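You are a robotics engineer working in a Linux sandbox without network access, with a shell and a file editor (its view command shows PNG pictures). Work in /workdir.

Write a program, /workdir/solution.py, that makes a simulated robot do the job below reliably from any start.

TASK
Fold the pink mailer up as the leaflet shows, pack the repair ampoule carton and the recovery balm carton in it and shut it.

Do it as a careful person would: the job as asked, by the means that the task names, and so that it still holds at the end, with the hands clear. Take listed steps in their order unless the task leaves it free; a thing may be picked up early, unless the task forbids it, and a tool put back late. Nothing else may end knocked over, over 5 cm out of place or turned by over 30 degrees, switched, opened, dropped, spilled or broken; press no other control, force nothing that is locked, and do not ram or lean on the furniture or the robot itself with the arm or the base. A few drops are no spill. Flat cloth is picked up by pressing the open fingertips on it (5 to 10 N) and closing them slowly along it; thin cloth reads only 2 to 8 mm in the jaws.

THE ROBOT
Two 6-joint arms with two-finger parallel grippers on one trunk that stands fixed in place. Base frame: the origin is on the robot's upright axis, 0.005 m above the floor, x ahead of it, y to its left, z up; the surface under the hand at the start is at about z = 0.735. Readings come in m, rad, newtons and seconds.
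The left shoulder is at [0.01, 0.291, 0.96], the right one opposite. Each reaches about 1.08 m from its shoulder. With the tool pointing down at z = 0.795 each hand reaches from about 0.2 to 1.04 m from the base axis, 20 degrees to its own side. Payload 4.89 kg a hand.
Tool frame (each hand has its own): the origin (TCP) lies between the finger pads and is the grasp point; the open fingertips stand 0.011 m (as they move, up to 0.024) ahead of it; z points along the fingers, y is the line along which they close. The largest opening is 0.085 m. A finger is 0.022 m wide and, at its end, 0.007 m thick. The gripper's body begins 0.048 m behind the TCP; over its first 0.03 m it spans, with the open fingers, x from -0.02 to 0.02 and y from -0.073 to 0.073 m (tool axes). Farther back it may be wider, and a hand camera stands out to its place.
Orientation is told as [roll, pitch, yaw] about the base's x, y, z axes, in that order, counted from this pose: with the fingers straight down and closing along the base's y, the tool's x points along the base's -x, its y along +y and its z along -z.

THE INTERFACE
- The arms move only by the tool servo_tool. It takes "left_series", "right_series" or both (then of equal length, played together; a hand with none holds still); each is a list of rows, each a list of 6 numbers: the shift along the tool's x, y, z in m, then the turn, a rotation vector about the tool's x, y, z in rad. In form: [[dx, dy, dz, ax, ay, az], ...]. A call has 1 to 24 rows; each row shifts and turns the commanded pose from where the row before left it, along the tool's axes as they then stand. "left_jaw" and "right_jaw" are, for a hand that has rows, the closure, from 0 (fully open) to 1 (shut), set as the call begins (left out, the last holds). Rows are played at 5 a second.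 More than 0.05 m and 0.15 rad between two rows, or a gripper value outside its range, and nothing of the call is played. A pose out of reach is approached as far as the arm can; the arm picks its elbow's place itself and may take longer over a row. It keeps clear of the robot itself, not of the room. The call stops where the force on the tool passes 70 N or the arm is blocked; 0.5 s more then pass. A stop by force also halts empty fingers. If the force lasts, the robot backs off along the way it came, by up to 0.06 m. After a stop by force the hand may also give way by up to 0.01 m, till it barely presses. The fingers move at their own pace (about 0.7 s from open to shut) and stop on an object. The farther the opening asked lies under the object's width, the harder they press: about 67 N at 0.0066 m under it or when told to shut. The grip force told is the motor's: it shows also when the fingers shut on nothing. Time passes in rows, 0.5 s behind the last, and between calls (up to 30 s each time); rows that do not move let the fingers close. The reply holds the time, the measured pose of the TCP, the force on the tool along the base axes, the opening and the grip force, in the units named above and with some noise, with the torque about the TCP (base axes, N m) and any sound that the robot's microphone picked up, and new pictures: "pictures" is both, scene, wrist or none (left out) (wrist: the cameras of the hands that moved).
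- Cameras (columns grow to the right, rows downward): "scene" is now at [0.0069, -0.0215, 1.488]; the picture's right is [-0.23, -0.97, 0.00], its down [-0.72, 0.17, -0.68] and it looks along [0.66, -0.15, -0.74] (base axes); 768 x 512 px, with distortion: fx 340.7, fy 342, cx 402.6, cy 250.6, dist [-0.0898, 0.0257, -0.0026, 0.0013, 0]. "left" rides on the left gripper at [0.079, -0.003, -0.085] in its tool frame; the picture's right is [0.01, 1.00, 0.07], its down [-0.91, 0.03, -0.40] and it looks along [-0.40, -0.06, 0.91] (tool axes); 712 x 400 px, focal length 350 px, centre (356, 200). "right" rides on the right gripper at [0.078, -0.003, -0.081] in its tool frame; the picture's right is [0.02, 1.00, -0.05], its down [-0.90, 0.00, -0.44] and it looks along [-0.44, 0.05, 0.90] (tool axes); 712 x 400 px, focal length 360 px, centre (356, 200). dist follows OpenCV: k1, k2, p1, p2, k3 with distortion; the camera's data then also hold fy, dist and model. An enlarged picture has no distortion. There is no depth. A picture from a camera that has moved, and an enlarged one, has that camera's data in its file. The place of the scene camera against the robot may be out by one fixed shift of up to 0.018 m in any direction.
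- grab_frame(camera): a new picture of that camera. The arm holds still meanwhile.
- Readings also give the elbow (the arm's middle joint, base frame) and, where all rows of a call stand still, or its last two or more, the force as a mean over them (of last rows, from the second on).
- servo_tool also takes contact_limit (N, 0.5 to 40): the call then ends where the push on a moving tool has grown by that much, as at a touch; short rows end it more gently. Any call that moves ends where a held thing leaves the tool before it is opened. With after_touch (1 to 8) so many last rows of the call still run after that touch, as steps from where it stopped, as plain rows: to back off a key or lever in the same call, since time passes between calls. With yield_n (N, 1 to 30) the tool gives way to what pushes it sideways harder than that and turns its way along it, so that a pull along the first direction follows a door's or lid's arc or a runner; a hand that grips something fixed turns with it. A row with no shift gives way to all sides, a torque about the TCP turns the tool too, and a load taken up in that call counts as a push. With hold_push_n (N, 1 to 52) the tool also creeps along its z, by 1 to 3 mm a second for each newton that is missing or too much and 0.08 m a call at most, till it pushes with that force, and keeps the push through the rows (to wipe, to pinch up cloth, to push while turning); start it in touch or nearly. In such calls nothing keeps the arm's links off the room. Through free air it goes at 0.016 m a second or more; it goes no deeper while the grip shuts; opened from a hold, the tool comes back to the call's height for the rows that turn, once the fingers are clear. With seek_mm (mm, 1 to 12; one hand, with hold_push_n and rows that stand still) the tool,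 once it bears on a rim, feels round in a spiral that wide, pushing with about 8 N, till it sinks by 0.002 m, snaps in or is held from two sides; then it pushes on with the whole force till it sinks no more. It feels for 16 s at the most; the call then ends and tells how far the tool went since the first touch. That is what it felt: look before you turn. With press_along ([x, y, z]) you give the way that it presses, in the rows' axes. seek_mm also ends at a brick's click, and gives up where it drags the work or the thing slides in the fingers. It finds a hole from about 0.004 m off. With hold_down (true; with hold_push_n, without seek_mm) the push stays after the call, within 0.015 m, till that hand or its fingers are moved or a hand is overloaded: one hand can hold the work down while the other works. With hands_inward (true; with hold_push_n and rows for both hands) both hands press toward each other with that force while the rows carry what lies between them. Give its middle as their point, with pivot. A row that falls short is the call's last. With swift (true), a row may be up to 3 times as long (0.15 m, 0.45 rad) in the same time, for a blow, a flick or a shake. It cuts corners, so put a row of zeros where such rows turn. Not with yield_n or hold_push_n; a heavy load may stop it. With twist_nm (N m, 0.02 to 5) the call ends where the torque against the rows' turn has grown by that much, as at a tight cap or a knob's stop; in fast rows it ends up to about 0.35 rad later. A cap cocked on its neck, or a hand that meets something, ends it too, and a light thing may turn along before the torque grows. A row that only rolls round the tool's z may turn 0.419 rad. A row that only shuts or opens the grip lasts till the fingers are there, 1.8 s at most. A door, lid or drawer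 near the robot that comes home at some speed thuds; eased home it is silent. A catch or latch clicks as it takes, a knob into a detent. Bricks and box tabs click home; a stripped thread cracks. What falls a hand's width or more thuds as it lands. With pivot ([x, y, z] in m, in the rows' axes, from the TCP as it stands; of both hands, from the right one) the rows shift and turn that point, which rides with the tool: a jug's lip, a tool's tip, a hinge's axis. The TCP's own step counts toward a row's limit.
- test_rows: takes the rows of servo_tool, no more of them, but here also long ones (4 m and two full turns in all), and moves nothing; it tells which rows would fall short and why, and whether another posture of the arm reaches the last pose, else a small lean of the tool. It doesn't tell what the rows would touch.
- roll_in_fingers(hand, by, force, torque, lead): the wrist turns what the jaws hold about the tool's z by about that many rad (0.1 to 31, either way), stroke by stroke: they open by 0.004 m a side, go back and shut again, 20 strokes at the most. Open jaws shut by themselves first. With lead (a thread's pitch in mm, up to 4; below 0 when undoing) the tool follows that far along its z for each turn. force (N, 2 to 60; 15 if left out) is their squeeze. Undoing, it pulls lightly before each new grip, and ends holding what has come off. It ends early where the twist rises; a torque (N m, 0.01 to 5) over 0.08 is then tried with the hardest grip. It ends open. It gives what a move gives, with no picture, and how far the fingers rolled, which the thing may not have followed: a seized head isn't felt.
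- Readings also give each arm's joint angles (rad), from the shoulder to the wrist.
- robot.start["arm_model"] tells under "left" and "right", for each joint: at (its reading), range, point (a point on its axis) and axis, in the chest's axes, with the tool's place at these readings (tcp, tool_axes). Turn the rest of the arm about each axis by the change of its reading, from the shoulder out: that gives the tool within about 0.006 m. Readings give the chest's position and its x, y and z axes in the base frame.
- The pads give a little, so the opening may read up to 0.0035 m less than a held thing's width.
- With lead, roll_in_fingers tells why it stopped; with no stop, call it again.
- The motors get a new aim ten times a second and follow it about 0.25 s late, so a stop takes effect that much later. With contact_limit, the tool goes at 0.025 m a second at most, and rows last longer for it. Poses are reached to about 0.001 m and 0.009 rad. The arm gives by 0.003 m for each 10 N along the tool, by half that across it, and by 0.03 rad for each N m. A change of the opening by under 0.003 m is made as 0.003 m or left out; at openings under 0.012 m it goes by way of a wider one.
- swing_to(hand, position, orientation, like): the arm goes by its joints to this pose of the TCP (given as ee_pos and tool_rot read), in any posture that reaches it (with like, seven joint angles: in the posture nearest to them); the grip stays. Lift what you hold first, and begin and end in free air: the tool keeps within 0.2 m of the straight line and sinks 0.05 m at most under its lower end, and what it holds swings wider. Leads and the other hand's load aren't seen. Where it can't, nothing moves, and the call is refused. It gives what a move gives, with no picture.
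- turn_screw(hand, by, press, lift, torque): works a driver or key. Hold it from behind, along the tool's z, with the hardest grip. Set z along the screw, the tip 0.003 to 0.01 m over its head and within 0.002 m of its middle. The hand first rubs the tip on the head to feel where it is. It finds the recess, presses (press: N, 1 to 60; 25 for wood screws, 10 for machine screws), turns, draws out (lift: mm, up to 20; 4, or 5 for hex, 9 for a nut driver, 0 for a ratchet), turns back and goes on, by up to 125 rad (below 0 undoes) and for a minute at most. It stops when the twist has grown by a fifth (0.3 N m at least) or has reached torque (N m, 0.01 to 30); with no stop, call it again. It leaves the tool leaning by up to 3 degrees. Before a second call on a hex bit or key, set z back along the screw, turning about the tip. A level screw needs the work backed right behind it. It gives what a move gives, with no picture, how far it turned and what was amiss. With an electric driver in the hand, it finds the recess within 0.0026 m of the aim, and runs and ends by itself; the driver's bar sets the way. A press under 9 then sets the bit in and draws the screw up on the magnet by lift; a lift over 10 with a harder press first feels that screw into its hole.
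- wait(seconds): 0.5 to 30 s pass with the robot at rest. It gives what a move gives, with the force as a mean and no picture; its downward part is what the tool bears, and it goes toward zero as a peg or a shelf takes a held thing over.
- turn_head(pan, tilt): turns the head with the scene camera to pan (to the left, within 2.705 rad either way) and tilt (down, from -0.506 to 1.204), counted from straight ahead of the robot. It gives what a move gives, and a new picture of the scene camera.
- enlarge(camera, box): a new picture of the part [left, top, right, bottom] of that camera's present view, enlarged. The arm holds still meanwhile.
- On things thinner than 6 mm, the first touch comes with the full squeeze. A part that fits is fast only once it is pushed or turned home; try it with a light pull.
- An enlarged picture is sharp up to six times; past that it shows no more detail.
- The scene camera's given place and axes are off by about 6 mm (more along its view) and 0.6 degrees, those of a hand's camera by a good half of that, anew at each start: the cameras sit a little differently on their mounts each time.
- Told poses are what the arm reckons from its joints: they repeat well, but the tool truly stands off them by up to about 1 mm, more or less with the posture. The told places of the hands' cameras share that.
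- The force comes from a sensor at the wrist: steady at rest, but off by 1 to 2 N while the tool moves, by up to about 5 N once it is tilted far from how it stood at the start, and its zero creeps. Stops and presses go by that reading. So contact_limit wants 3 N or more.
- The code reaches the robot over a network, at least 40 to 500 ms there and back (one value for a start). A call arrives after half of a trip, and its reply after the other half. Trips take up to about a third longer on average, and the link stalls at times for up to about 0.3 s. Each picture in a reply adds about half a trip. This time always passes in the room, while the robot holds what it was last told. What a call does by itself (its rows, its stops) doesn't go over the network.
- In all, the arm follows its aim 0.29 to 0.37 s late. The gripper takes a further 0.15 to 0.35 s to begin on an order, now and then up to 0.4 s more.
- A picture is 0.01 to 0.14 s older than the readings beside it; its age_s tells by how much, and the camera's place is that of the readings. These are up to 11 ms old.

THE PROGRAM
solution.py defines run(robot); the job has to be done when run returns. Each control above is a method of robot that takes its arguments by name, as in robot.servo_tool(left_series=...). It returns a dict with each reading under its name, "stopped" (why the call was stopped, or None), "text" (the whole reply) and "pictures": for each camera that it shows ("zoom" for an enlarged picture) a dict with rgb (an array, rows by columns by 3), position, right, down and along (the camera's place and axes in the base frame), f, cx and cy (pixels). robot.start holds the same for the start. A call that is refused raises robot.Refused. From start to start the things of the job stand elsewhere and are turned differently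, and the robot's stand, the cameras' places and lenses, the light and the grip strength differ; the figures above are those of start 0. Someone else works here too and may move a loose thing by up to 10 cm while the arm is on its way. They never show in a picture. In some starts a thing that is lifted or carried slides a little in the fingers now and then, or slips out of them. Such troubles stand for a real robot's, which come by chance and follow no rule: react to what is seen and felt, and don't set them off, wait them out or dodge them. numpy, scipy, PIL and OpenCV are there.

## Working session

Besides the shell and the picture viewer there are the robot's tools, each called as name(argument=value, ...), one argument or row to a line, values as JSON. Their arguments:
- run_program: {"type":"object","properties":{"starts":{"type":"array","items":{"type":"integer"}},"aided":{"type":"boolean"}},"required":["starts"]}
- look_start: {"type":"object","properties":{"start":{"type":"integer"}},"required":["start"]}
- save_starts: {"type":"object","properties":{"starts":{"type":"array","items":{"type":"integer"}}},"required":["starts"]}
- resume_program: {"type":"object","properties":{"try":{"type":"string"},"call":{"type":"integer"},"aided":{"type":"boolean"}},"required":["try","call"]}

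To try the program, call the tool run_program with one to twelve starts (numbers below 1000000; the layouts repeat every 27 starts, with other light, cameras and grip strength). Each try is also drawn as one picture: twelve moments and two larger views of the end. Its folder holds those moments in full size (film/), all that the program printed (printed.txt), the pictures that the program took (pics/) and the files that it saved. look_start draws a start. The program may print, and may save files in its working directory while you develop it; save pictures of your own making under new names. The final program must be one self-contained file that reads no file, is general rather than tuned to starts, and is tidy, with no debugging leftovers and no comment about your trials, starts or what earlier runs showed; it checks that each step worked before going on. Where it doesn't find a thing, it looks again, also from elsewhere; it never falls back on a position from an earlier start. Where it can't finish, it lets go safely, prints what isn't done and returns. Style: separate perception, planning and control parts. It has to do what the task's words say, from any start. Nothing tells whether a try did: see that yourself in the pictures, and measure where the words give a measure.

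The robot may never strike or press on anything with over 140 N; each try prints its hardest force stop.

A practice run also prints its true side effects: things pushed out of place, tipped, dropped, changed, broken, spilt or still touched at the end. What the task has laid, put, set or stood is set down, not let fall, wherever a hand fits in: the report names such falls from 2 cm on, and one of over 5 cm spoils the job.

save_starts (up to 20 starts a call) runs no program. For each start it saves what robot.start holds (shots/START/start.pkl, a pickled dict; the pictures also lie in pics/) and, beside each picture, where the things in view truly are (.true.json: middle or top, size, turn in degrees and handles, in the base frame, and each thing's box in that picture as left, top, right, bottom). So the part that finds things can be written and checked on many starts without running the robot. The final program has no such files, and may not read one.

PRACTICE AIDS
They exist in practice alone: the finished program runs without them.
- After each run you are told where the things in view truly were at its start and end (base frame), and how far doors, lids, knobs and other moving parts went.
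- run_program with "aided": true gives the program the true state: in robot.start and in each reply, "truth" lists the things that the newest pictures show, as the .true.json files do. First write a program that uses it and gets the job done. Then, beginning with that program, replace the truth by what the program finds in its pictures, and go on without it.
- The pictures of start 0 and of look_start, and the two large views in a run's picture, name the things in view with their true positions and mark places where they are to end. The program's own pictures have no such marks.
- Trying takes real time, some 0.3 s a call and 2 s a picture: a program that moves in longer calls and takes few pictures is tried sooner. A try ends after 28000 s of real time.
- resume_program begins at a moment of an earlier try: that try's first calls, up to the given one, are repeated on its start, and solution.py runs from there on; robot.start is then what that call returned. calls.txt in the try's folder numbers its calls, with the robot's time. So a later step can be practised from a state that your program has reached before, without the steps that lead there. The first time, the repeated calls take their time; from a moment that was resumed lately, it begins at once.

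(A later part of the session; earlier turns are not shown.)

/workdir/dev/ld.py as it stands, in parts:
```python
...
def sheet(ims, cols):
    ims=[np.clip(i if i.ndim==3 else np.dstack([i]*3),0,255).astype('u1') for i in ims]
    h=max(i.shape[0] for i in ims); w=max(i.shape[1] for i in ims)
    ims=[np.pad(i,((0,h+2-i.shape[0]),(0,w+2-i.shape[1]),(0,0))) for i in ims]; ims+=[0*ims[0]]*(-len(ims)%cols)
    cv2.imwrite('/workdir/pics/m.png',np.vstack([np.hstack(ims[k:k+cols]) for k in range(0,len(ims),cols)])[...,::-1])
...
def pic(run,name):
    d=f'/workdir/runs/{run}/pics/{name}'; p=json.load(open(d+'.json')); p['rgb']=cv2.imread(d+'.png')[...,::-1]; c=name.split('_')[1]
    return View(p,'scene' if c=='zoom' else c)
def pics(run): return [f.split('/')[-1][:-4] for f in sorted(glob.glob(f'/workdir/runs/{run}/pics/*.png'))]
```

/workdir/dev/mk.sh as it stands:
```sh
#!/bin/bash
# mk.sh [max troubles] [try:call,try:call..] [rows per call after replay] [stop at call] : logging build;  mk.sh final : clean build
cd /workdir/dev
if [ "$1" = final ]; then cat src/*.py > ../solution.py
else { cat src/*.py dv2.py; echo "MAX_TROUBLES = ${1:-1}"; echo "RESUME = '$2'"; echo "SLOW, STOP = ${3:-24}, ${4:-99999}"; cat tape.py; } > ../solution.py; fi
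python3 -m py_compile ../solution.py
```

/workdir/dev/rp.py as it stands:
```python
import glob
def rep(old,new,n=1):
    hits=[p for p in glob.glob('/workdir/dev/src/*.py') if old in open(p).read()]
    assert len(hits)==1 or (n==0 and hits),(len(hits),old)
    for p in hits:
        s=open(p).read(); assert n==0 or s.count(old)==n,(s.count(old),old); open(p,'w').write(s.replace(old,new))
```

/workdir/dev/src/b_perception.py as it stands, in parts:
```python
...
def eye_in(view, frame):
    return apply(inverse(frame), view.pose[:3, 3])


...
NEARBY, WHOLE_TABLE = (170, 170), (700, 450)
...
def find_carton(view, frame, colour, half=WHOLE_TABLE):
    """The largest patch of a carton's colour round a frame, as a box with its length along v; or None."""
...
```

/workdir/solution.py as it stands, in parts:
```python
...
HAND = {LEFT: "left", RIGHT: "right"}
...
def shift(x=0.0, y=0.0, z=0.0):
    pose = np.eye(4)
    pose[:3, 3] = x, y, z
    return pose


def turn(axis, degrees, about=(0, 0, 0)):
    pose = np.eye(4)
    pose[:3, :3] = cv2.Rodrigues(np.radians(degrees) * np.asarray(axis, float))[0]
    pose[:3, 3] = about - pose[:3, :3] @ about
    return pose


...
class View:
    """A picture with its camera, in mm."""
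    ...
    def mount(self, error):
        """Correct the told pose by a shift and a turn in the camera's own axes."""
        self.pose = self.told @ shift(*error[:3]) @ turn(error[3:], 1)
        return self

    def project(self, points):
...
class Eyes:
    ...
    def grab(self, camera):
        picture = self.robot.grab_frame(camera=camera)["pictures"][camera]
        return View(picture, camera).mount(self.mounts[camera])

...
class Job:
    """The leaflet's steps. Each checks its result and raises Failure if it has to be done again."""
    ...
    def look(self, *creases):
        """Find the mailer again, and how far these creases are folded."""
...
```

run_program(
  starts=[90,58,17,81],
  aided=true,
)

```text
start 90: the program ran to its end; ended at 372 s after 150 calls; force stops 0; side effects: care box front is still touched; care box right inner is still touched; picture: runs/090_start90/film.png
truly, at the start (base frame, m): pink mailer middle [0.78, -0.109, 0.746], turned -114.0 degrees; repair ampoule carton middle [0.922, 0.192, 0.755], turned -93.0 degrees; pink mailer inside top [0.784, -0.111, 0.748], turned -114.0 degrees; recovery balm carton middle [0.737, -0.469, 0.755], turned -89.0 degrees; pink mailer right inner wall middle [0.703, -0.285, 0.746], turned to 0.0 degrees (shut 90.0, open 0.0); pink mailer right wall top middle [0.717, -0.253, 0.746], turned to 0.0 degrees (shut 90.0, open 0.0); pink mailer right outer wall middle [0.731, -0.221, 0.746], turned to -0.0 degrees (shut 90.0, open 0.0); pink mailer right front ear middle [0.658, -0.177, 0.746], turned to -0.0 degrees (shut 90.0, open 0.0); pink mailer right back ear middle [0.812, -0.245, 0.746], turned to 0.0 degrees (shut 90.0, open 0.0); pink mailer right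 lid wing middle [0.894, -0.272, 0.746], turned to 0.0 degrees (shut 90.0, open 0.0); pink mailer front wall middle [0.702, -0.075, 0.746], turned to 0.0 degrees (shut 90.0, open 0.0); pink mailer back wall middle [0.858, -0.144, 0.746], turned to -0.0 degrees (shut 90.0, open 0.0); blue plug middle [0.831, -0.626, 0.751], turned 78.0 degrees; yellow plug middle [0.858, -0.614, 0.751], turned 78.0 degrees; red plug middle [0.885, -0.603, 0.751], turned -90.0 degrees; pink mailer lid middle [0.935, -0.178, 0.746], turned to -0.0 degrees (shut 90.0, open 0.0)
truly, at the end (base frame, m): pink mailer middle [0.728, -0.048, 0.746], turned -99.0 degrees; repair ampoule carton middle [0.922, 0.192, 0.755], turned -93.0 degrees; pink mailer inside top [0.732, -0.048, 0.748], turned -99.0 degrees; recovery balm carton middle [0.737, -0.469, 0.755], turned -89.0 degrees; pink mailer right inner wall middle [0.71, -0.165, 0.843], turned to 2.9 degrees (shut 90.0, open 0.0); pink mailer front wall middle [0.675, -0.039, 0.778], turned to 89.3 degrees (shut 90.0, open 0.0); pink mailer left front ear middle [0.711, 0.044, 0.777], turned to 89.5 degrees (shut 90.0, open 0.0); pink mailer right wall top middle [0.711, -0.158, 0.81], turned to 3.2 degrees (shut 90.0, open 0.0); pink mailer left wall top middle [0.742, 0.039, 0.809], turned to 93.2 degrees (shut 90.0, open 0.0); pink mailer left inner wall middle [0.741, 0.035, 0.778], turned to 86.1 degrees (shut 90.0, open 0.0); pink mailer left outer wall middle [0.742, 0.042, 0.778], turned to 89.6 degrees (shut 90.0, open 0.0); pink mailer right lid wing middle [0.774, -0.159, 0.862], turned to -1.5 degrees (shut 90.0, open 0.0); pink mailer right outer wall middle [0.713, -0.147, 0.776], turned to 71.8 degrees (shut 90.0, open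 0.0); pink mailer left back ear middle [0.773, 0.034, 0.777], turned to 89.5 degrees (shut 90.0, open 0.0); pink mailer right front ear middle [0.685, -0.13, 0.777], turned to 87.9 degrees (shut 90.0, open 0.0); pink mailer right back ear middle [0.746, -0.14, 0.777], turned to 87.2 degrees (shut 90.0, open 0.0)
truly, parts that move: pink mailer right inner wall turns from 90 (shut) to 0 (open) degrees: 0 at the start, 0 to 3.9 on the way, 2.9 at the end; pink mailer right wall top turns from 90 (shut) to 0 (open) degrees: 0 at the start, 0 to 4.3 on the way, 3.2 at the end; pink mailer right outer wall turns from 90 (shut) to 0 (open) degrees: -0 at the start, -0 to 75.5 on the way, 71.8 at the end; pink mailer right front ear turns from 90 (shut) to 0 (open) degrees: -0 at the start, -0 to 140.5 on the way, 87.9 at the end; pink mailer right back ear turns from 90 (shut) to 0 (open) degrees: 0 at the start, 0 to 138.8 on the way, 87.2 at the end; pink mailer right lid wing turns from 90 (shut) to 0 (open) degrees: 0 at the start, -2.5 to 0 on the way, -1.5 at the end; pink mailer front wall turns from 90 (shut) to 0 (open) degrees: 0 at the start, -3.2 to 89.3 on the way, 89.3 at the end; pink mailer back wall turns from 90 (shut) to 0 (open) degrees: -0 at the start, -0.4 to 103.5 on the way, 87.1 at the end

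start 58: the program ran to its end; ended at 356 s after 150 calls; force stops 0; side effects: none; picture: runs/090_start58/film.png
truly, at the start (base frame, m): pink mailer middle [0.746, 0.05, 0.739], turned -59.0 degrees; repair ampoule carton middle [0.75, 0.353, 0.747], turned -88.0 degrees; pink mailer inside top [0.75, 0.052, 0.741], turned -59.0 degrees; recovery balm carton middle [0.768, -0.346, 0.747], turned -55.0 degrees; pink mailer left inner wall middle [0.648, 0.215, 0.739], turned to 0.0 degrees (shut 90.0, open 0.0); pink mailer left wall top middle [0.666, 0.185, 0.739], turned to 0.0 degrees (shut 90.0, open 0.0); pink mailer right front ear middle [0.731, -0.089, 0.739], turned to -0.0 degrees (shut 90.0, open 0.0); pink mailer left outer wall middle [0.684, 0.155, 0.739], turned to -0.0 degrees (shut 90.0, open 0.0); pink mailer front wall middle [0.673, 0.006, 0.739], turned to 0.0 degrees (shut 90.0, open 0.0); pink mailer left front ear middle [0.617, 0.103, 0.739], turned to -0.0 degrees (shut 90.0, open 0.0); pink mailer left back ear middle [0.762, 0.189, 0.739], turned to 0.0 degrees (shut 90.0, open 0.0); pink mailer right outer wall middle [0.809, -0.055, 0.739], turned to -0.0 degrees (shut 90.0, open 0.0); pink mailer right wall top middle [0.827, -0.085, 0.739], turned to 0.0 degrees (shut 90.0, open 0.0); pink mailer right inner wall middle [0.845, -0.115, 0.739], turned to 0.0 degrees (shut 90.0, open 0.0); pink mailer left lid wing middle [0.84, 0.225, 0.739], turned to 0.0 degrees (shut 90.0, open 0.0)
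truly, at the end (base frame, m): pink mailer middle [0.678, -0.006, 0.739], turned -88.0 degrees; repair ampoule carton middle [0.75, 0.353, 0.747], turned -88.0 degrees; pink mailer inside top [0.682, -0.006, 0.741], turned -88.0 degrees; recovery balm carton middle [0.768, -0.346, 0.747], turned -55.0 degrees; pink mailer right inner wall middle [0.685, -0.183, 0.791], turned to 1.2 degrees (shut 90.0, open 0.0); pink mailer right wall top middle [0.684, -0.154, 0.773], turned to 1.2 degrees (shut 90.0, open 0.0); pink mailer right lid wing middle [0.744, -0.106, 0.855], turned to -1.5 degrees (shut 90.0, open 0.0); pink mailer left lid wing middle [0.736, 0.099, 0.855], turned to 0.0 degrees (shut 90.0, open 0.0); pink mailer left wall top middle [0.675, 0.082, 0.802], turned to 93.7 degrees (shut 90.0, open 0.0); pink mailer right outer wall middle [0.682, -0.124, 0.755], turned to 30.1 degrees (shut 90.0, open 0.0); pink mailer right front ear middle [0.651, -0.098, 0.77], turned to 82.2 degrees (shut 90.0, open 0.0); pink mailer left front ear middle [0.645, 0.08, 0.77], turned to 89.5 degrees (shut 90.0, open 0.0); pink mailer left outer wall middle [0.675, 0.085, 0.771], turned to 89.6 degrees (shut 90.0, open 0.0); pink mailer right back ear middle [0.714, -0.097, 0.771], turned to 78.8 degrees (shut 90.0, open 0.0); pink mailer left inner wall middle [0.675, 0.078, 0.771], turned to 85.6 degrees (shut 90.0, open 0.0); pink mailer left back ear middle [0.707, 0.083, 0.771], turned to 89.5 degrees (shut 90.0, open 0.0)
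truly, parts that move: pink mailer left inner wall turns from 90 (shut) to 0 (open) degrees: 0 at the start, 0 to 107.6 on the way, 85.6 at the end; pink mailer left wall top turns from 90 (shut) to 0 (open) degrees: 0 at the start, 0 to 99.5 on the way, 93.7 at the end; pink mailer right front ear turns from 90 (shut) to 0 (open) degrees: -0 at the start, -0 to 141.7 on the way, 82.2 at the end; pink mailer left outer wall turns from 90 (shut) to 0 (open) degrees: -0 at the start, -0 to 90.4 on the way, 89.6 at the end; pink mailer front wall turns from 90 (shut) to 0 (open) degrees: 0 at the start, -3.1 to 89.6 on the way, 88.7 at the end; pink mailer left front ear turns from 90 (shut) to 0 (open) degrees: -0 at the start, -0 to 145 on the way, 89.5 at the end; pink mailer left back ear turns from 90 (shut) to 0 (open) degrees: 0 at the start, 0 to 142.9 on the way, 89.5 at the end; pink mailer right outer wall turns from 90 (shut) to 0 (open) degrees: -0 at the start, -0 to 75.3 on the way, 30.1 at the end

start 17: the program ran to its end; ended at 399 s after 150 calls; force stops 0; side effects: none; picture: runs/090_start17/film.png
truly, at the start (base frame, m): pink mailer middle [0.724, 0.033, 0.733], turned -50.0 degrees; repair ampoule carton middle [0.72, 0.389, 0.742], turned -77.0 degrees; pink mailer inside top [0.727, 0.035, 0.735], turned -50.0 degrees; recovery balm carton middle [0.864, -0.208, 0.742], turned -70.0 degrees; pink mailer left inner wall middle [0.601, 0.179, 0.733], turned to 0.0 degrees (shut 90.0, open 0.0); pink mailer left wall top middle [0.623, 0.153, 0.733], turned to 0.0 degrees (shut 90.0, open 0.0); pink mailer left outer wall middle [0.645, 0.127, 0.733], turned to -0.0 degrees (shut 90.0, open 0.0); pink mailer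 left back ear middle [0.717, 0.172, 0.733], turned to 0.0 degrees (shut 90.0, open 0.0); pink mailer left lid wing middle [0.788, 0.22, 0.733], turned to 0.0 degrees (shut 90.0, open 0.0); pink mailer left front ear middle [0.588, 0.064, 0.733], turned to -0.0 degrees (shut 90.0, open 0.0); pink mailer right front ear middle [0.731, -0.107, 0.733], turned to -0.0 degrees (shut 90.0, open 0.0); pink mailer back wall middle [0.789, 0.088, 0.733], turned to -0.0 degrees (shut 90.0, open 0.0); pink mailer front wall middle [0.658, -0.022, 0.733], turned to 0.0 degrees (shut 90.0, open 0.0); pink mailer lid middle [0.854, 0.141, 0.733], turned to -0.0 degrees (shut 90.0, open 0.0); pink mailer right outer wall middle [0.802, -0.061, 0.733], turned to -0.0 degrees (shut 90.0, open 0.0); pink mailer tuck flap middle [0.915, 0.193, 0.733], turned to -0.0 degrees (shut 90.0, open 0.0)
truly, at the end (base frame, m): pink mailer middle [0.666, 0.029, 0.733], turned -81.0 degrees; repair ampoule carton middle [0.72, 0.389, 0.742], turned -77.0 degrees; pink mailer inside top [0.67, 0.03, 0.735], turned -81.0 degrees; recovery balm carton middle [0.864, -0.208, 0.742], turned -70.0 degrees; pink mailer right inner wall middle [0.695, -0.146, 0.784], turned to 1.3 degrees (shut 90.0, open 0.0); pink mailer right wall top middle [0.69, -0.117, 0.766], turned to 1.2 degrees (shut 90.0, open 0.0); pink mailer left lid wing middle [0.708, 0.14, 0.849], turned to 0.0 degrees (shut 90.0, open 0.0); pink mailer right lid wing middle [0.742, -0.062, 0.849], turned to -1.5 degrees (shut 90.0, open 0.0); pink mailer left wall top middle [0.651, 0.116, 0.796], turned to 91.2 degrees (shut 90.0, open 0.0); pink mailer right outer wall middle [0.685, -0.087, 0.749], turned to 29.6 degrees (shut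 90.0, open 0.0); pink mailer right front ear middle [0.65, -0.065, 0.764], turned to 82.0 degrees (shut 90.0, open 0.0); pink mailer left front ear middle [0.621, 0.111, 0.764], turned to 89.5 degrees (shut 90.0, open 0.0); pink mailer left outer wall middle [0.651, 0.119, 0.765], turned to 89.5 degrees (shut 90.0, open 0.0); pink mailer left inner wall middle [0.652, 0.112, 0.765], turned to 88.1 degrees (shut 90.0, open 0.0); pink mailer right back ear middle [0.712, -0.056, 0.764], turned to 79.9 degrees (shut 90.0, open 0.0); pink mailer left back ear middle [0.682, 0.121, 0.764], turned to 89.5 degrees (shut 90.0, open 0.0)
truly, parts that move: pink mailer left inner wall turns from 90 (shut) to 0 (open) degrees: 0 at the start, -0.1 to 105.4 on the way, 88.1 at the end; pink mailer left wall top turns from 90 (shut) to 0 (open) degrees: 0 at the start, -0.1 to 99.3 on the way, 91.2 at the end; pink mailer left outer wall turns from 90 (shut) to 0 (open) degrees: -0 at the start, -0 to 90.4 on the way, 89.5 at the end; pink mailer left back ear turns from 90 (shut) to 0 (open) degrees: 0 at the start, 0 to 140.8 on the way, 89.5 at the end; pink mailer left lid wing turns from 90 (shut) to 0 (open) degrees: 0 at the start, 0 to 0 on the way, 0 at the end; pink mailer left front ear turns from 90 (shut) to 0 (open) degrees: -0 at the start, -0 to 145.1 on the way, 89.5 at the end; pink mailer right front ear turns from 90 (shut) to 0 (open) degrees: -0 at the start, -0 to 141.7 on the way, 82 at the end; pink mailer back wall turns from 90 (shut) to 0 (open) degrees: -0 at the start, -0.6 to 103.3 on the way, 86.6 at the end

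start 81: the program ran to its end; ended at 356 s after 150 calls; force stops 0; side effects: care box front is still touched; care box right side is still touched; care box right inner is still touched; picture: runs/090_start81/film.png
truly, at the start (base frame, m): pink mailer middle [0.665, -0.172, 0.736], turned -99.0 degrees; repair ampoule carton middle [0.768, 0.091, 0.744], turned -83.0 degrees; pink mailer inside top [0.669, -0.173, 0.738], turned -99.0 degrees; recovery balm carton middle [0.621, -0.568, 0.744], turned -71.0 degrees; pink mailer left inner wall middle [0.697, 0.017, 0.736], turned to 0.0 degrees (shut 90.0, open 0.0); pink mailer left wall top middle [0.691, -0.017, 0.736], turned to 0.0 degrees (shut 90.0, open 0.0); pink mailer left front ear middle [0.601, -0.049, 0.736], turned to -0.0 degrees (shut 90.0, open 0.0); pink mailer left outer wall middle [0.685, -0.051, 0.736], turned to -0.0 degrees (shut 90.0, open 0.0); pink mailer left back ear middle [0.767, -0.076, 0.736], turned to 0.0 degrees (shut 90.0, open 0.0); pink mailer front wall middle [0.581, -0.158, 0.736], turned to 0.0 degrees (shut 90.0, open 0.0); pink mailer right inner wall middle [0.634, -0.361, 0.736], turned to 0.0 degrees (shut 90.0, open 0.0); pink mailer right wall top middle [0.639, -0.328, 0.736], turned to 0.0 degrees (shut 90.0, open 0.0); pink mailer right front ear middle [0.564, -0.268, 0.736], turned to -0.0 degrees (shut 90.0, open 0.0); pink mailer back wall middle [0.75, -0.186, 0.736], turned to -0.0 degrees (shut 90.0, open 0.0); pink mailer left lid wing middle [0.849, -0.099, 0.736], turned to 0.0 degrees (shut 90.0, open 0.0); pink mailer right outer wall middle [0.645, -0.293, 0.736], turned to -0.0 degrees (shut 90.0, open 0.0)
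truly, at the end (base frame, m): pink mailer middle [0.621, -0.174, 0.736], turned -96.0 degrees; repair ampoule carton middle [0.768, 0.091, 0.744], turned -83.0 degrees; pink mailer inside top [0.625, -0.175, 0.738], turned -96.0 degrees; recovery balm carton middle [0.621, -0.568, 0.744], turned -71.0 degrees; pink mailer right inner wall middle [0.613, -0.244, 0.77], turned to 55.1 degrees (shut 90.0, open 0.0); pink mailer right outer wall middle [0.611, -0.264, 0.768], turned to 90.4 degrees (shut 90.0, open 0.0); pink mailer right wall top middle [0.612, -0.261, 0.799], turned to 99.3 degrees (shut 90.0, open 0.0); pink mailer right front ear middle [0.582, -0.258, 0.766], turned to 90.0 degrees (shut 90.0, open 0.0); pink mailer right back ear middle [0.643, -0.264, 0.767], turned to 90.0 degrees (shut 90.0, open 0.0); pink mailer front wall middle [0.567, -0.169, 0.768], turned to 90.0 degrees (shut 90.0, open 0.0); pink mailer left front ear middle [0.6, -0.084, 0.767], turned to 89.5 degrees (shut 90.0, open 0.0); pink mailer left wall top middle [0.63, -0.087, 0.8], turned to 89.9 degrees (shut 90.0, open 0.0); pink mailer left inner wall middle [0.629, -0.091, 0.769], turned to 89.5 degrees (shut 90.0, open 0.0); pink mailer left outer wall middle [0.63, -0.084, 0.768], turned to 89.6 degrees (shut 90.0, open 0.0); pink mailer back wall middle [0.675, -0.18, 0.768], turned to 88.2 degrees (shut 90.0, open 0.0); pink mailer left back ear middle [0.66, -0.09, 0.767], turned to 89.5 degrees (shut 90.0, open 0.0)
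truly, parts that move: pink mailer left inner wall turns from 90 (shut) to 0 (open) degrees: 0 at the start, 0 to 108 on the way, 89.5 at the end; pink mailer left wall top turns from 90 (shut) to 0 (open) degrees: 0 at the start, 0 to 99.3 on the way, 89.9 at the end; pink mailer left front ear turns from 90 (shut) to 0 (open) degrees: -0 at the start, -0 to 140 on the way, 89.5 at the end; pink mailer left outer wall turns from 90 (shut) to 0 (open) degrees: -0 at the start, -0 to 90.4 on the way, 89.6 at the end; pink mailer left back ear turns from 90 (shut) to 0 (open) degrees: 0 at the start, 0 to 145 on the way, 89.5 at the end; pink mailer front wall turns from 90 (shut) to 0 (open) degrees: 0 at the start, -3.5 to 90.9 on the way, 90 at the end; pink mailer right inner wall turns from 90 (shut) to 0 (open) degrees: 0 at the start, 0 to 55.1 on the way, 55.1 at the end; pink mailer right wall top turns from 90 (shut) to 0 (open) degrees: 0 at the start, 0 to 99.5 on the way, 99.3 at the end
```

```bash
cd /workdir/dev; cp old/final_085.py ../solution.py; n=$(ls ../runs | tail -1 | cut -c1-3); python3 t40.py $n; for r in ../runs/${n}_*; do echo == $r; grep -E "e_outer_wall:(17|19|20) |LOOK|TROUB" $r/log.txt | awk '$1>88' | cut -c1-105; done
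```

```text
== ../runs/090_start17
93 LOOK back:50 lfrontear:96 lbackear:79  @0,-1,1 y-0.0 t1
98 e_outer_wall:17 l1,-1,-1 w85 LOW=76 @2,0,1 y-1.2 
99 e_outer_wall:19 r0,1,-2 w3 FW=89 LFE=88 @1,0,1 y-0.4 t1 
100 e_outer_wall:20 l1,-1,-1 w85 LFE=84 LIW=1 LOW=39 LWT=1 @1,-1,1 y-0.3 t1 
102 LOOK back:52 louter:38  @0,-2,1 y-0.5 t1
113 e_outer_wall:17 r1,0,-2 w85 RFE=82 ROW=75 @0,-1,1 y-0.2 
114 e_outer_wall:19 l2,-2,0 w3 FW=89 RFE=88 @0,0,1 y-0.5 
115 e_outer_wall:20 r0,0,-3 w85 RFE=82 ROW=34 @0,0,1 y-0.5 
117 LOOK back:52 louter:31 router:32  @1,-1,1 y0.0 t1
123 LOOK back:85 front:87  @0,0,0 y0.0
150 LOOK back:89 rwing:-3 lfrontear:89 lbackear:89 louter:89 ltop:89 linner:89  @1,-1,0 y-0.3
== ../runs/090_start58
94 LOOK back:49 lfrontear:81 lbackear:81  @-1,-2,0 y-0.4 t1
99 e_outer_wall:17 l-3,0,0 w85 LOW=77 @-2,-3,0 y-0.3 
100 e_outer_wall:19 r0,2,2 w3 FW=90 LFE=88 @-2,-3,0 y-0.3 
101 e_outer_wall:20 l-3,1,0 w85 LFE=85 LOW=40 LWT=1 @-2,-3,0 y-0.2 
103 LOOK back:51 louter:40  @-2,-2,0 y-0.5
114 e_outer_wall:17 r-1,2,1 w85 ROW=75 @-3,-2,0 y-0.5 t1 
115 e_outer_wall:19 l-3,0,2 w3 FW=89 RFE=88 @-2,-1,0 y-0.5 t1 
116 e_outer_wall:20 r-1,2,1 w85 RFE=83 ROW=35 @-2,-1,0 y-0.5 t1 
118 LOOK back:51 louter:31 router:34  @-1,-2,0 y-0.2 t1
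124 LOOK back:86 front:87 router:30  @-2,-2,0 y-0.5
151 LOOK back:89 lfrontear:89 lbackear:89 louter:89 ltop:89 linner:89  @2,0,-1 y0.4
== ../runs/090_start81
90 e_outer_wall:17 l-1,3,-3 w85 LFE=82 LOW=76 @1,0,0 y0.1 
91 e_outer_wall:19 r1,-2,4 w3 FW=90 LFE=88 @0,0,0 y0.3 
92 e_outer_wall:20 l0,2,-2 w85 LFE=85 LOW=40 @0,0,0 y0.2 
94 LOOK back:49 louter:40  @1,0,0 y0.1
105 e_outer_wall:17 r0,-2,2 w85 ROW=76 @0,0,0 y-0.1 
106 e_outer_wall:19 l1,2,4 w3 FW=90 LFE=84 RFE=88 @0,0,0 y-0.1 
107 e_outer_wall:20 r0,-2,2 w85 RFE=85 ROW=40 RWT=1 @0,0,0 y-0.1 
109 LOOK back:51 router:41  @1,0,0 y0.1
115 LOOK back:86 front:93 router:36  @1,0,0 y0.2
140 LOOK back:89 rwing:-2 front:89 lfrontear:89 lbackear:89 louter:88 ltop:89 linner:89  @1,-1,0 y0.0
== ../runs/090_start90
92 e_outer_wall:17 l1,1,1 w85 LFE=82 LOW=75 @0,-5,2 y-0.6 t1 
93 e_outer_wall:19 r-1,0,2 w3 FW=88 LFE=88 @-1,-4,2 y-0.1 t2 
94 e_outer_wall:20 l2,1,1 w85 LFE=82 LOW=38 @-1,-4,2 y-0.1 t2 
96 LOOK back:58 louter:37  @-1,-4,2 y-0.1 t2
107 e_outer_wall:17 r0,1,1 w85 RBE=79 RFE=82 ROW=75 @-2,-2,2 y0.0 t2 
108 e_outer_wall:19 l1,0,2 w3 FW=88 RFE=88 @-2,0,2 y0.0 t2 
109 e_outer_wall:20 r-1,1,1 w85 RFE=82 ROW=39 @-2,0,2 y-0.0 t2 
111 LOOK back:59 louter:30 router:39  @-1,-3,2 y-0.1 t2
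117 LOOK back:87 lid:-13 front:93 router:30  @0,0,0 y0.1
145 LOOK lid:-6 tuck:5 front:89 lfrontear:89 lbackear:89 louter:89 ltop:89 linner:89  @-1,0,0 y-0.4Traceback (most recent call last):
  File "/workdir/dev/t40.py", line 18, in <module>
    F=_Spy.true_frame(types.SimpleNamespace(seen=seen))@shift(z=-2); P=inverse(F)@rpose(r,'right')
                                                                                  ~~~~~^^^^^^^^^^^
  File "/workdir/dev/ik.py", line 19, in rpose
    p=shift(*1000*np.array(r[h+'_ee_pos'])); p[:3,:3]=Rotation.from_euler('xyz',r[h+'_tool_rot']).as_matrix()@TOOL_AT_ZERO; return p
                           ~^^^^^^^^^^^^^
KeyError: 'right_ee_pos'
```

```bash
cd /workdir/dev; cat > x4.py <<'E'

def run(robot):
    g = robot.grab_frame(camera='scene'); seen = {t['name']: t for t in g['truth']}
    class R:
        start = dict(robot.start, pictures=g['pictures'])
        def __getattr__(s, n): return getattr(robot, n)
    job = Job(R()); m = seen['pink mailer']
    job.frame = shift(*1000*np.array(m['centre'])-(0,0,2))@turn(Z, m['yaw'])
    job.folds = {'back': 87, 'front': 90, 'left outer': 38, 'right outer': 22, **{f'{h} {e} ear': 81 for h in HAND.values() for e in ('front', 'back')}}
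    job.look('front', 'back'); print('seen', round(job.folds['front']), round(job.folds['back']), 'true', seen['pink mailer front wall']['now'])
E
cat src/*.py x4.py > ../solution.py; cat > v82.py <<'E'
from ld import *
N=[n for n in pics('085_start92') if int(n[:3])>200 and 'right' in n]
print(N)
sheet([cv2.resize(pic('085_start92',n).rgb,(267,150),interpolation=cv2.INTER_AREA) for n in N[:24]],4)
E
python3 v82.py
```

```text
['224_right', '230_right', '233_right', '235_right', '237_right', '243_right', '250_right', '253_right', '256_right', '277_right', '280_right', '282_right', '284_right', '291_right', '294_right', '296_right', '298_right', '304_right', '307_right', '309_right']
```

resume_program(
  try="085_start90",
  call=116,
  aided=true,
)

```text
start 90: the program ran to its end; ended at 298 s after 2 calls; force stops 0; side effects: care box right back ear is still touched; care box right dust is still touched; picture: runs/091_start90/film.png
truly, at the start (base frame, m): pink mailer middle [0.78, -0.109, 0.746], turned -114.0 degrees; repair ampoule carton middle [0.922, 0.192, 0.755], turned -93.0 degrees; pink mailer inside top [0.784, -0.111, 0.748], turned -114.0 degrees; recovery balm carton middle [0.737, -0.469, 0.755], turned -89.0 degrees; pink mailer right inner wall middle [0.703, -0.285, 0.746], turned to 0.0 degrees (shut 90.0, open 0.0); pink mailer right wall top middle [0.717, -0.253, 0.746], turned to 0.0 degrees (shut 90.0, open 0.0); pink mailer right outer wall middle [0.731, -0.221, 0.746], turned to -0.0 degrees (shut 90.0, open 0.0); pink mailer right front ear middle [0.658, -0.177, 0.746], turned to -0.0 degrees (shut 90.0, open 0.0); pink mailer right back ear middle [0.812, -0.245, 0.746], turned to 0.0 degrees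 (shut 90.0, open 0.0); pink mailer right lid wing middle [0.894, -0.272, 0.746], turned to 0.0 degrees (shut 90.0, open 0.0); pink mailer front wall middle [0.702, -0.075, 0.746], turned to 0.0 degrees (shut 90.0, open 0.0); pink mailer back wall middle [0.858, -0.144, 0.746], turned to -0.0 degrees (shut 90.0, open 0.0); blue plug middle [0.831, -0.626, 0.751], turned 78.0 degrees; yellow plug middle [0.858, -0.614, 0.751], turned 78.0 degrees; red plug middle [0.885, -0.603, 0.751], turned -90.0 degrees; pink mailer lid middle [0.935, -0.178, 0.746], turned to -0.0 degrees (shut 90.0, open 0.0)
truly, at the end (base frame, m): pink mailer middle [0.733, -0.047, 0.746], turned -100.0 degrees; repair ampoule carton middle [0.922, 0.192, 0.755], turned -93.0 degrees; pink mailer inside top [0.737, -0.048, 0.748], turned -100.0 degrees; recovery balm carton middle [0.737, -0.469, 0.755], turned -89.0 degrees; pink mailer right back ear middle [0.752, -0.139, 0.779], turned to 89.8 degrees (shut 90.0, open 0.0); pink mailer right outer wall middle [0.712, -0.165, 0.76], turned to 25.5 degrees (shut 90.0, open 0.0); pink mailer right wall top middle [0.707, -0.196, 0.775], turned to 1.2 degrees (shut 90.0, open 0.0); pink mailer right front ear middle [0.666, -0.13, 0.784], turned to 75.7 degrees (shut 90.0, open 0.0); pink mailer right lid wing middle [0.788, -0.161, 0.86], turned to -4.0 degrees (shut 90.0, open 0.0); pink mailer right inner wall middle [0.701, -0.225, 0.791], turned to 1.3 degrees (shut 90.0, open 0.0); pink mailer back wall middle [0.79, -0.057, 0.777], turned to 82.2 degrees (shut 90.0, open 0.0); pink mailer lid middle [0.804, -0.06, 0.86], turned to -3.1 degrees (shut 90.0, open 0.0); pink mailer front wall middle [0.663, -0.035, 0.772], turned to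 56.5 degrees (shut 90.0, open 0.0); pink mailer tuck flap middle [0.818, -0.062, 0.939], turned to 1.3 degrees (shut 90.0, open 0.0); pink mailer left back ear middle [0.783, 0.037, 0.779], turned to 79.3 degrees (shut 90.0, open 0.0); pink mailer left front ear middle [0.699, 0.051, 0.784], turned to 81.9 degrees (shut 90.0, open 0.0)
truly, parts that move: pink mailer right inner wall turns from 90 (shut) to 0 (open) degrees: 0 at the start, 0 to 7.1 on the way, 1.3 at the end; pink mailer right wall top turns from 90 (shut) to 0 (open) degrees: 0 at the start, 0 to 8.1 on the way, 1.2 at the end; pink mailer right outer wall turns from 90 (shut) to 0 (open) degrees: -0 at the start, -0 to 90.3 on the way, 25.5 at the end; pink mailer right front ear turns from 90 (shut) to 0 (open) degrees: -0 at the start, -0 to 139.3 on the way, 75.7 at the end; pink mailer right back ear turns from 90 (shut) to 0 (open) degrees: 0 at the start, 0 to 139.9 on the way, 89.8 at the end; pink mailer right lid wing turns from 90 (shut) to 0 (open) degrees: 0 at the start, -5.7 to 0 on the way, -4 at the end; pink mailer front wall turns from 90 (shut) to 0 (open) degrees: 0 at the start, -3.5 to 89.6 on the way, 56.5 at the end; pink mailer back wall turns from 90 (shut) to 0 (open) degrees: -0 at the start, -0.6 to 103.4 on the way, 82.2 at the end
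seen 53 80 true 56.5
```

```bash
cd /workdir/dev; cp old/final_085.py ../solution.py
```

```text
(no output)
```

View /workdir/pics/m.png

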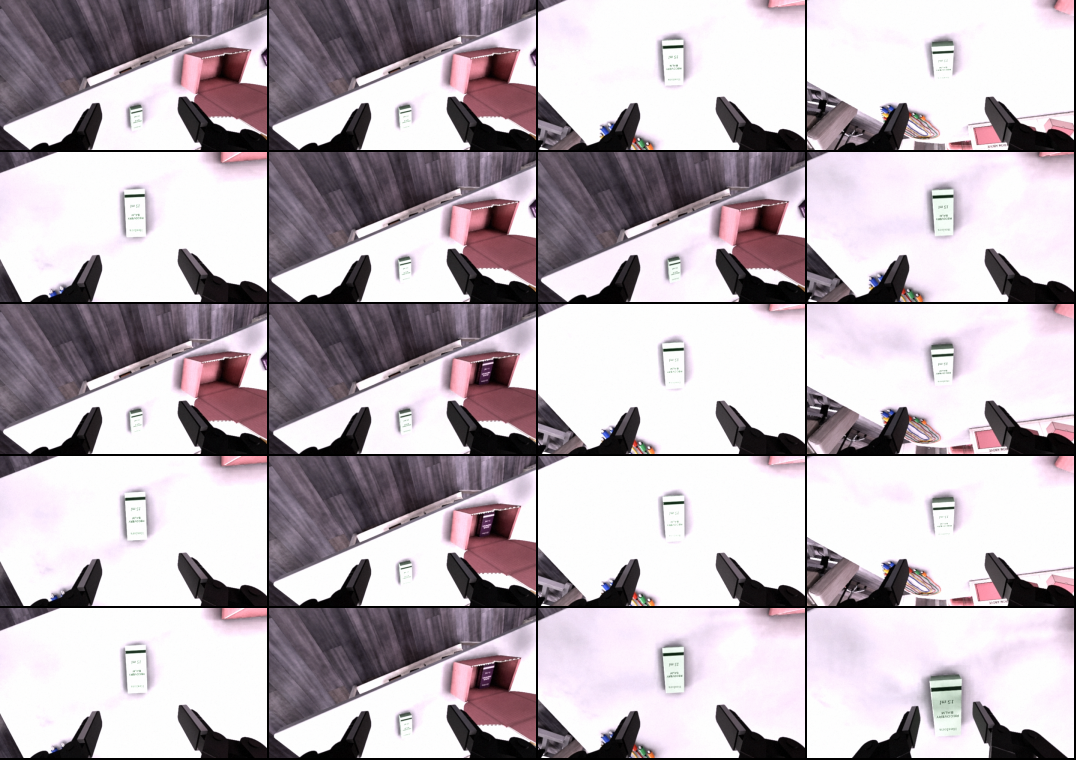

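```bash
cd /workdir/dev; cat > v82.py <<'E'
from ld import *
F=shift(777,-161,748.5)@turn(Z,-92)
for n in [n for n in pics('085_start92') if int(n[:3])>200 and 'right' in n][:20]:
    v=pic('085_start92',n); d=np.linalg.norm(eye_in(v,F))
    c=find_carton(v,F,light_green,NEARBY)
    print(n[:3],f'd{d:.0f} burnt {(v.rgb.min(-1)>245).mean():.2f}',c and f'{c.width:.1f}x{c.length:.1f}',end=' | ')
print()
import os
for r in sorted(glob.glob('/workdir/runs/08[257]_*')):
    r=os.path.basename(r); print(r[-3:], ['%.2f'%max((pic(r,n).rgb.min(-1)>245).mean() for n in pics(r) if h in n) for h in ('left','right')],end=' ')
E
python3 v82.py
```

```text
224 d402 burnt 0.23 36.0x76.5 | 230 d402 burnt 0.25 None | 233 d224 burnt 0.74 None | 235 d226 burnt 0.70 None | 237 d224 burnt 0.73 None | 243 d402 burnt 0.25 None | 250 d402 burnt 0.14 36.5x81.9 | 253 d222 burnt 0.40 35.0x85.1 | 256 d402 burnt 0.25 35.8x74.8 | 277 d402 burnt 0.23 35.6x77.4 | 280 d223 burnt 0.81 None | 282 d224 burnt 0.45 None | 284 d223 burnt 0.69 None | 291 d401 burnt 0.26 None | 294 d224 burnt 0.81 None | 296 d225 burnt 0.68 None | 298 d223 burnt 0.78 None | 304 d401 burnt 0.25 34.9x76.0 | 307 d223 burnt 0.26 36.0x85.4 | 309 d162 burnt 0.42 34.5x79.9 | 
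t22 ['0.00', '0.00'] t23 ['0.00', '0.00'] t24 ['0.42', '0.00'] t25 ['0.00', '0.00'] t26 ['0.05', '0.01'] t42 ['0.00', '0.00'] t44 ['0.00', '0.00'] t46 ['0.43', '0.07'] t47 ['0.00', '0.00'] t52 ['0.00', '0.00'] t68 ['0.36', '0.33'] t81 ['0.00', '0.03'] t84 ['0.01', '0.02'] t90 ['0.00', '0.01'] t92 ['0.38', '0.81'] 117 ['0.00', '0.21'] 
```

```bash
cd /workdir/dev; python3 - <<'E'
from rp import rep
rep('''    def grab(self, camera):
        picture = self.robot.grab_frame(camera=camera)["pictures"][camera]
        return View(picture, camera).mount(self.mounts[camera])
''','''    def grab(self, camera):
        """A new picture. As the exposure wavers, one that is burnt out is worth taking again."""
        views = []
        for _ in range(8):
            views.append(View(self.robot.grab_frame(camera=camera)["pictures"][camera], camera))
            if views[-1].burnt_out() < 0.2:
                break
        return min(views, key=View.burnt_out).mount(self.mounts[camera])
''')
rep('''        return cv2.remap(self.rgb, self.project(points).astype(np.float32), None, cv2.INTER_LINEAR)
''','''        return cv2.remap(self.rgb, self.project(points).astype(np.float32), None, cv2.INTER_LINEAR)

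    def burnt_out(self):
        """The share of the picture that is too bright to show any colour."""
        return (self.rgb.min(-1) > 245).mean()
''')
E
./mk.sh final; cp -r src old/src_092; cp ../solution.py old/final_092.py; awk 'length>120' ../solution.py | wc -l
```

```text
0
```

run_program(
  starts=[119,144,85,98,82,83,86,87,88,91],
)

```text
start 119: the program ran to its end; ended at 692 s after 303 calls; force stops 0; side effects: none; picture: runs/092_start119/film.png
truly, at the start (base frame, m): pink mailer middle [0.668, 0.162, 0.75], turned -51.0 degrees; repair ampoule carton middle [0.653, 0.434, 0.758], turned -43.0 degrees; pink mailer inside top [0.671, 0.165, 0.752], turned -51.0 degrees; recovery balm carton middle [0.777, -0.161, 0.758], turned -92.0 degrees; pink mailer left inner wall middle [0.547, 0.311, 0.75], turned to 0.0 degrees (shut 90.0, open 0.0); pink mailer left wall top middle [0.568, 0.284, 0.75], turned to 0.0 degrees (shut 90.0, open 0.0); pink mailer left back ear middle [0.663, 0.302, 0.75], turned to 0.0 degrees (shut 90.0, open 0.0); pink mailer left lid wing middle [0.734, 0.349, 0.75], turned to 0.0 degrees (shut 90.0, open 0.0); pink mailer left outer wall middle [0.59, 0.257, 0.75], turned to -0.0 degrees (shut 90.0, open 0.0); pink mailer left front ear middle [0.532, 0.196, 0.75], turned to -0.0 degrees (shut 90.0, open 0.0); pink mailer right front ear middle [0.673, 0.023, 0.75], turned to -0.0 degrees (shut 90.0, open 0.0); pink mailer back wall middle [0.734, 0.216, 0.75], turned to -0.0 degrees (shut 90.0, open 0.0); pink mailer lid middle [0.799, 0.269, 0.75], turned to -0.0 degrees (shut 90.0, open 0.0); pink mailer right inner wall middle [0.788, 0.014, 0.75], turned to 0.0 degrees (shut 90.0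, open 0.0); pink mailer right wall top middle [0.767, 0.04, 0.75], turned to 0.0 degrees (shut 90.0, open 0.0); pink mailer tuck flap middle [0.861, 0.32, 0.75], turned to -0.0 degrees (shut 90.0, open 0.0)
truly, at the end (base frame, m): pink mailer middle [0.654, 0.104, 0.75], turned -90.0 degrees; pink mailer right wall top middle [0.653, 0.016, 0.813], turned to 94.0 degrees (shut 90.0, open 0.0); pink mailer left wall top middle [0.654, 0.192, 0.813], turned to 93.5 degrees (shut 90.0, open 0.0); pink mailer right front ear middle [0.623, 0.017, 0.781], turned to 89.5 degrees (shut 90.0, open 0.0); pink mailer right outer wall middle [0.653, 0.013, 0.782], turned to 89.6 degrees (shut 90.0, open 0.0); pink mailer left outer wall middle [0.654, 0.195, 0.782], turned to 89.6 degrees (shut 90.0, open 0.0); pink mailer right inner wall middle [0.653, 0.02, 0.782], turned to 85.4 degrees (shut 90.0, open 0.0); pink mailer left inner wall middle [0.654, 0.188, 0.782], turned to 85.8 degrees (shut 90.0, open 0.0); pink mailer right lid wing middle [0.654, 0.026, 0.788], turned to 95.0 degrees (shut 90.0, open 0.0); pink mailer left lid wing middle [0.656, 0.181, 0.788], turned to 96.6 degrees (shut 90.0, open 0.0); pink mailer lid middle [0.654, 0.104, 0.811], turned to 91.3 degrees (shut 90.0, open 0.0); pink mailer front wall middle [0.599, 0.104, 0.781], turned to 89.2 degrees (shut 90.0, open 0.0); pink mailer tuck flap middle [0.602, 0.104, 0.781], turned to 88.2 degrees (shut 90.0, open 0.0); pink mailer back wall middle [0.707, 0.104, 0.782], turned to 91.2 degrees (shut 90.0, open 0.0); blue plug middle [0.944, -0.335, 0.755], turned 97.0 degrees; yellow plug middle [0.965, -0.314, 0.755], turned 99.0 degrees
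truly, parts that move: pink mailer left inner wall turns from 90 (shut) to 0 (open) degrees: 0 at the start, 0 to 101.9 on the way, 85.8 at the end; pink mailer left wall top turns from 90 (shut) to 0 (open) degrees: 0 at the start, 0 to 99.3 on the way, 93.5 at the end; pink mailer left back ear turns from 90 (shut) to 0 (open) degrees: 0 at the start, 0 to 142.2 on the way, 89.5 at the end; pink mailer left lid wing turns from 90 (shut) to 0 (open) degrees: 0 at the start, 0 to 172 on the way, 96.6 at the end; pink mailer left outer wall turns from 90 (shut) to 0 (open) degrees: -0 at the start, -0 to 90.4 on the way, 89.6 at the end; pink mailer left front ear turns from 90 (shut) to 0 (open) degrees: -0 at the start, -0 to 142.1 on the way, 89.5 at the end; pink mailer right front ear turns from 90 (shut) to 0 (open) degrees: -0 at the start, -0 to 142.5 on the way, 89.5 at the end; pink mailer back wall turns from 90 (shut) to 0 (open) degrees: -0 at the start, -0.4 to 102.9 on the way, 91.2 at the end
The mailer is folded, packed and shut.

start 144: the program ran to its end; ended at 677 s after 298 calls; force stops 0; side effects: none; picture: runs/092_start144/film.png
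truly, at the start (base frame, m): pink mailer middle [0.78, -0.109, 0.746], turned -114.0 degrees; repair ampoule carton middle [0.922, 0.192, 0.755], turned -93.0 degrees; pink mailer inside top [0.784, -0.111, 0.748], turned -114.0 degrees; recovery balm carton middle [0.737, -0.469, 0.755], turned -89.0 degrees; pink mailer right front ear middle [0.658, -0.177, 0.746], turned to -0.0 degrees (shut 90.0, open 0.0); pink mailer right inner wall middle [0.703, -0.285, 0.746], turned to 0.0 degrees (shut 90.0, open 0.0); pink mailer right wall top middle [0.717, -0.253, 0.746], turned to 0.0 degrees (shut 90.0, open 0.0); pink mailer right outer wall middle [0.731, -0.221, 0.746], turned to -0.0 degrees (shut 90.0, open 0.0); pink mailer left front ear middle [0.748, 0.026, 0.746], turned to -0.0 degrees (shut 90.0, open 0.0); pink mailer front wall middle [0.702, -0.075, 0.746], turned to 0.0 degrees (shut 90.0, open 0.0)
truly, at the end (base frame, m): pink mailer middle [0.718, -0.037, 0.746], turned -91.0 degrees; repair ampoule carton middle [0.722, -0.003, 0.758], turned -91.0 degrees; pink mailer inside top [0.722, -0.037, 0.748], turned -91.0 degrees; pink mailer right wall top middle [0.716, -0.125, 0.809], turned to 89.7 degrees (shut 90.0, open 0.0); pink mailer left wall top middle [0.72, 0.051, 0.809], turned to 93.4 degrees (shut 90.0, open 0.0); pink mailer right front ear middle [0.686, -0.124, 0.776], turned to 89.5 degrees (shut 90.0, open 0.0); pink mailer right outer wall middle [0.716, -0.128, 0.778], turned to 89.6 degrees (shut 90.0, open 0.0); pink mailer left outer wall middle [0.72, 0.054, 0.778], turned to 89.6 degrees (shut 90.0, open 0.0); pink mailer right inner wall middle [0.716, -0.121, 0.778], turned to 89.7 degrees (shut 90.0, open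 0.0); pink mailer left inner wall middle [0.719, 0.047, 0.778], turned to 85.9 degrees (shut 90.0, open 0.0); pink mailer left lid wing middle [0.721, 0.04, 0.784], turned to 95.7 degrees (shut 90.0, open 0.0); pink mailer right lid wing middle [0.718, -0.114, 0.784], turned to 95.9 degrees (shut 90.0, open 0.0); pink mailer right back ear middle [0.746, -0.125, 0.776], turned to 89.5 degrees (shut 90.0, open 0.0); pink mailer lid middle [0.718, -0.037, 0.807], turned to 91.4 degrees (shut 90.0, open 0.0); pink mailer front wall middle [0.663, -0.036, 0.777], turned to 89.3 degrees (shut 90.0, open 0.0); pink mailer tuck flap middle [0.666, -0.036, 0.777], turned to 88.2 degrees (shut 90.0, open 0.0)
truly, parts that move: pink mailer right front ear turns from 90 (shut) to 0 (open) degrees: -0 at the start, -0 to 144.1 on the way, 89.5 at the end; pink mailer right inner wall turns from 90 (shut) to 0 (open) degrees: 0 at the start, 0 to 110 on the way, 89.7 at the end; pink mailer right wall top turns from 90 (shut) to 0 (open) degrees: 0 at the start, 0 to 99.6 on the way, 89.7 at the end; pink mailer right outer wall turns from 90 (shut) to 0 (open) degrees: -0 at the start, -0 to 90.4 on the way, 89.6 at the end; pink mailer left front ear turns from 90 (shut) to 0 (open) degrees: -0 at the start, -0 to 144.2 on the way, 89.5 at the end; pink mailer front wall turns from 90 (shut) to 0 (open) degrees: 0 at the start, -3.2 to 91 on the way, 89.3 at the end; pink mailer right back ear turns from 90 (shut) to 0 (open) degrees: 0 at the start, 0 to 139.3 on the way, 89.5 at the end; pink mailer left outer wall turns from 90 (shut) to 0 (open) degrees: -0 at the start, -0 to 90.4 on the way, 89.6 at the end
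The mailer is folded, packed and shut.

start 85: the program ran to its end; ended at 784 s after 340 calls; force stops 0; side effects: none; picture: runs/092_start85/film.png
truly, at the start (base frame, m): pink mailer middle [0.746, 0.05, 0.739], turned -59.0 degrees; repair ampoule carton middle [0.75, 0.353, 0.747], turned -88.0 degrees; pink mailer inside top [0.75, 0.052, 0.741], turned -59.0 degrees; recovery balm carton middle [0.768, -0.346, 0.747], turned -55.0 degrees; pink mailer right front ear middle [0.731, -0.088, 0.739], turned to -0.0 degrees (shut 90.0, open 0.0); pink mailer left inner wall middle [0.648, 0.215, 0.739], turned to 0.0 degrees (shut 90.0, open 0.0); pink mailer left wall top middle [0.666, 0.185, 0.739], turned to 0.0 degrees (shut 90.0, open 0.0); pink mailer left front ear middle [0.617, 0.103, 0.739], turned to -0.0 degrees (shut 90.0, open 0.0); pink mailer left outer wall middle [0.684, 0.155, 0.739], turned to -0.0 degrees (shut 90.0, open 0.0); pink mailer front wall middle [0.673, 0.007, 0.739], turned to 0.0 degrees (shut 90.0, open 0.0); pink mailer right inner wall middle [0.845, -0.114, 0.739], turned to 0.0 degrees (shut 90.0, open 0.0); pink mailer right wall top middle [0.827, -0.085, 0.739], turned to 0.0 degrees (shut 90.0, open 0.0); pink mailer right outer wall middle [0.809, -0.055, 0.739], turned to -0.0 degrees (shut 90.0, open 0.0); pink mailer left back ear middle [0.762, 0.189, 0.739], turned to 0.0 degrees (shut 90.0, open 0.0)
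truly, at the end (base frame, m): pink mailer middle [0.691, 0.001, 0.739], turned -87.0 degrees; pink mailer right wall top middle [0.696, -0.087, 0.802], turned to 91.2 degrees (shut 90.0, open 0.0); pink mailer left wall top middle [0.687, 0.088, 0.803], turned to 89.5 degrees (shut 90.0, open 0.0); pink mailer right front ear middle [0.665, -0.089, 0.77], turned to 89.5 degrees (shut 90.0, open 0.0); pink mailer right outer wall middle [0.696, -0.09, 0.771], turned to 89.6 degrees (shut 90.0, open 0.0); pink mailer left front ear middle [0.656, 0.086, 0.77], turned to 89.5 degrees (shut 90.0, open 0.0); pink mailer left outer wall middle [0.687, 0.091, 0.771], turned to 89.6 degrees (shut 90.0, open 0.0); pink mailer right inner wall middle [0.696, -0.083, 0.771], turned to 88.1 degrees (shut 90.0, open 0.0); pink mailer right lid wing middle [0.696, -0.076, 0.777], turned to 97.1 degrees (shut 90.0, open 0.0); pink mailer left inner wall middle [0.687, 0.084, 0.772], turned to 89.9 degrees (shut 90.0, open 0.0); pink mailer left lid wing middle [0.688, 0.077, 0.777], turned to 96.3 degrees (shut 90.0, open 0.0); pink mailer lid middle [0.692, 0.001, 0.8], turned to 91.5 degrees (shut 90.0, open 0.0); pink mailer front wall middle [0.637, -0.002, 0.771], turned to 89.3 degrees (shut 90.0, open 0.0); pink mailer tuck flap middle [0.64, -0.002, 0.77], turned to 88.1 degrees (shut 90.0, open 0.0); blue plug middle [0.881, -0.486, 0.745], turned 88.0 degrees; yellow plug middle [0.905, -0.47, 0.745], turned 88.0 degrees
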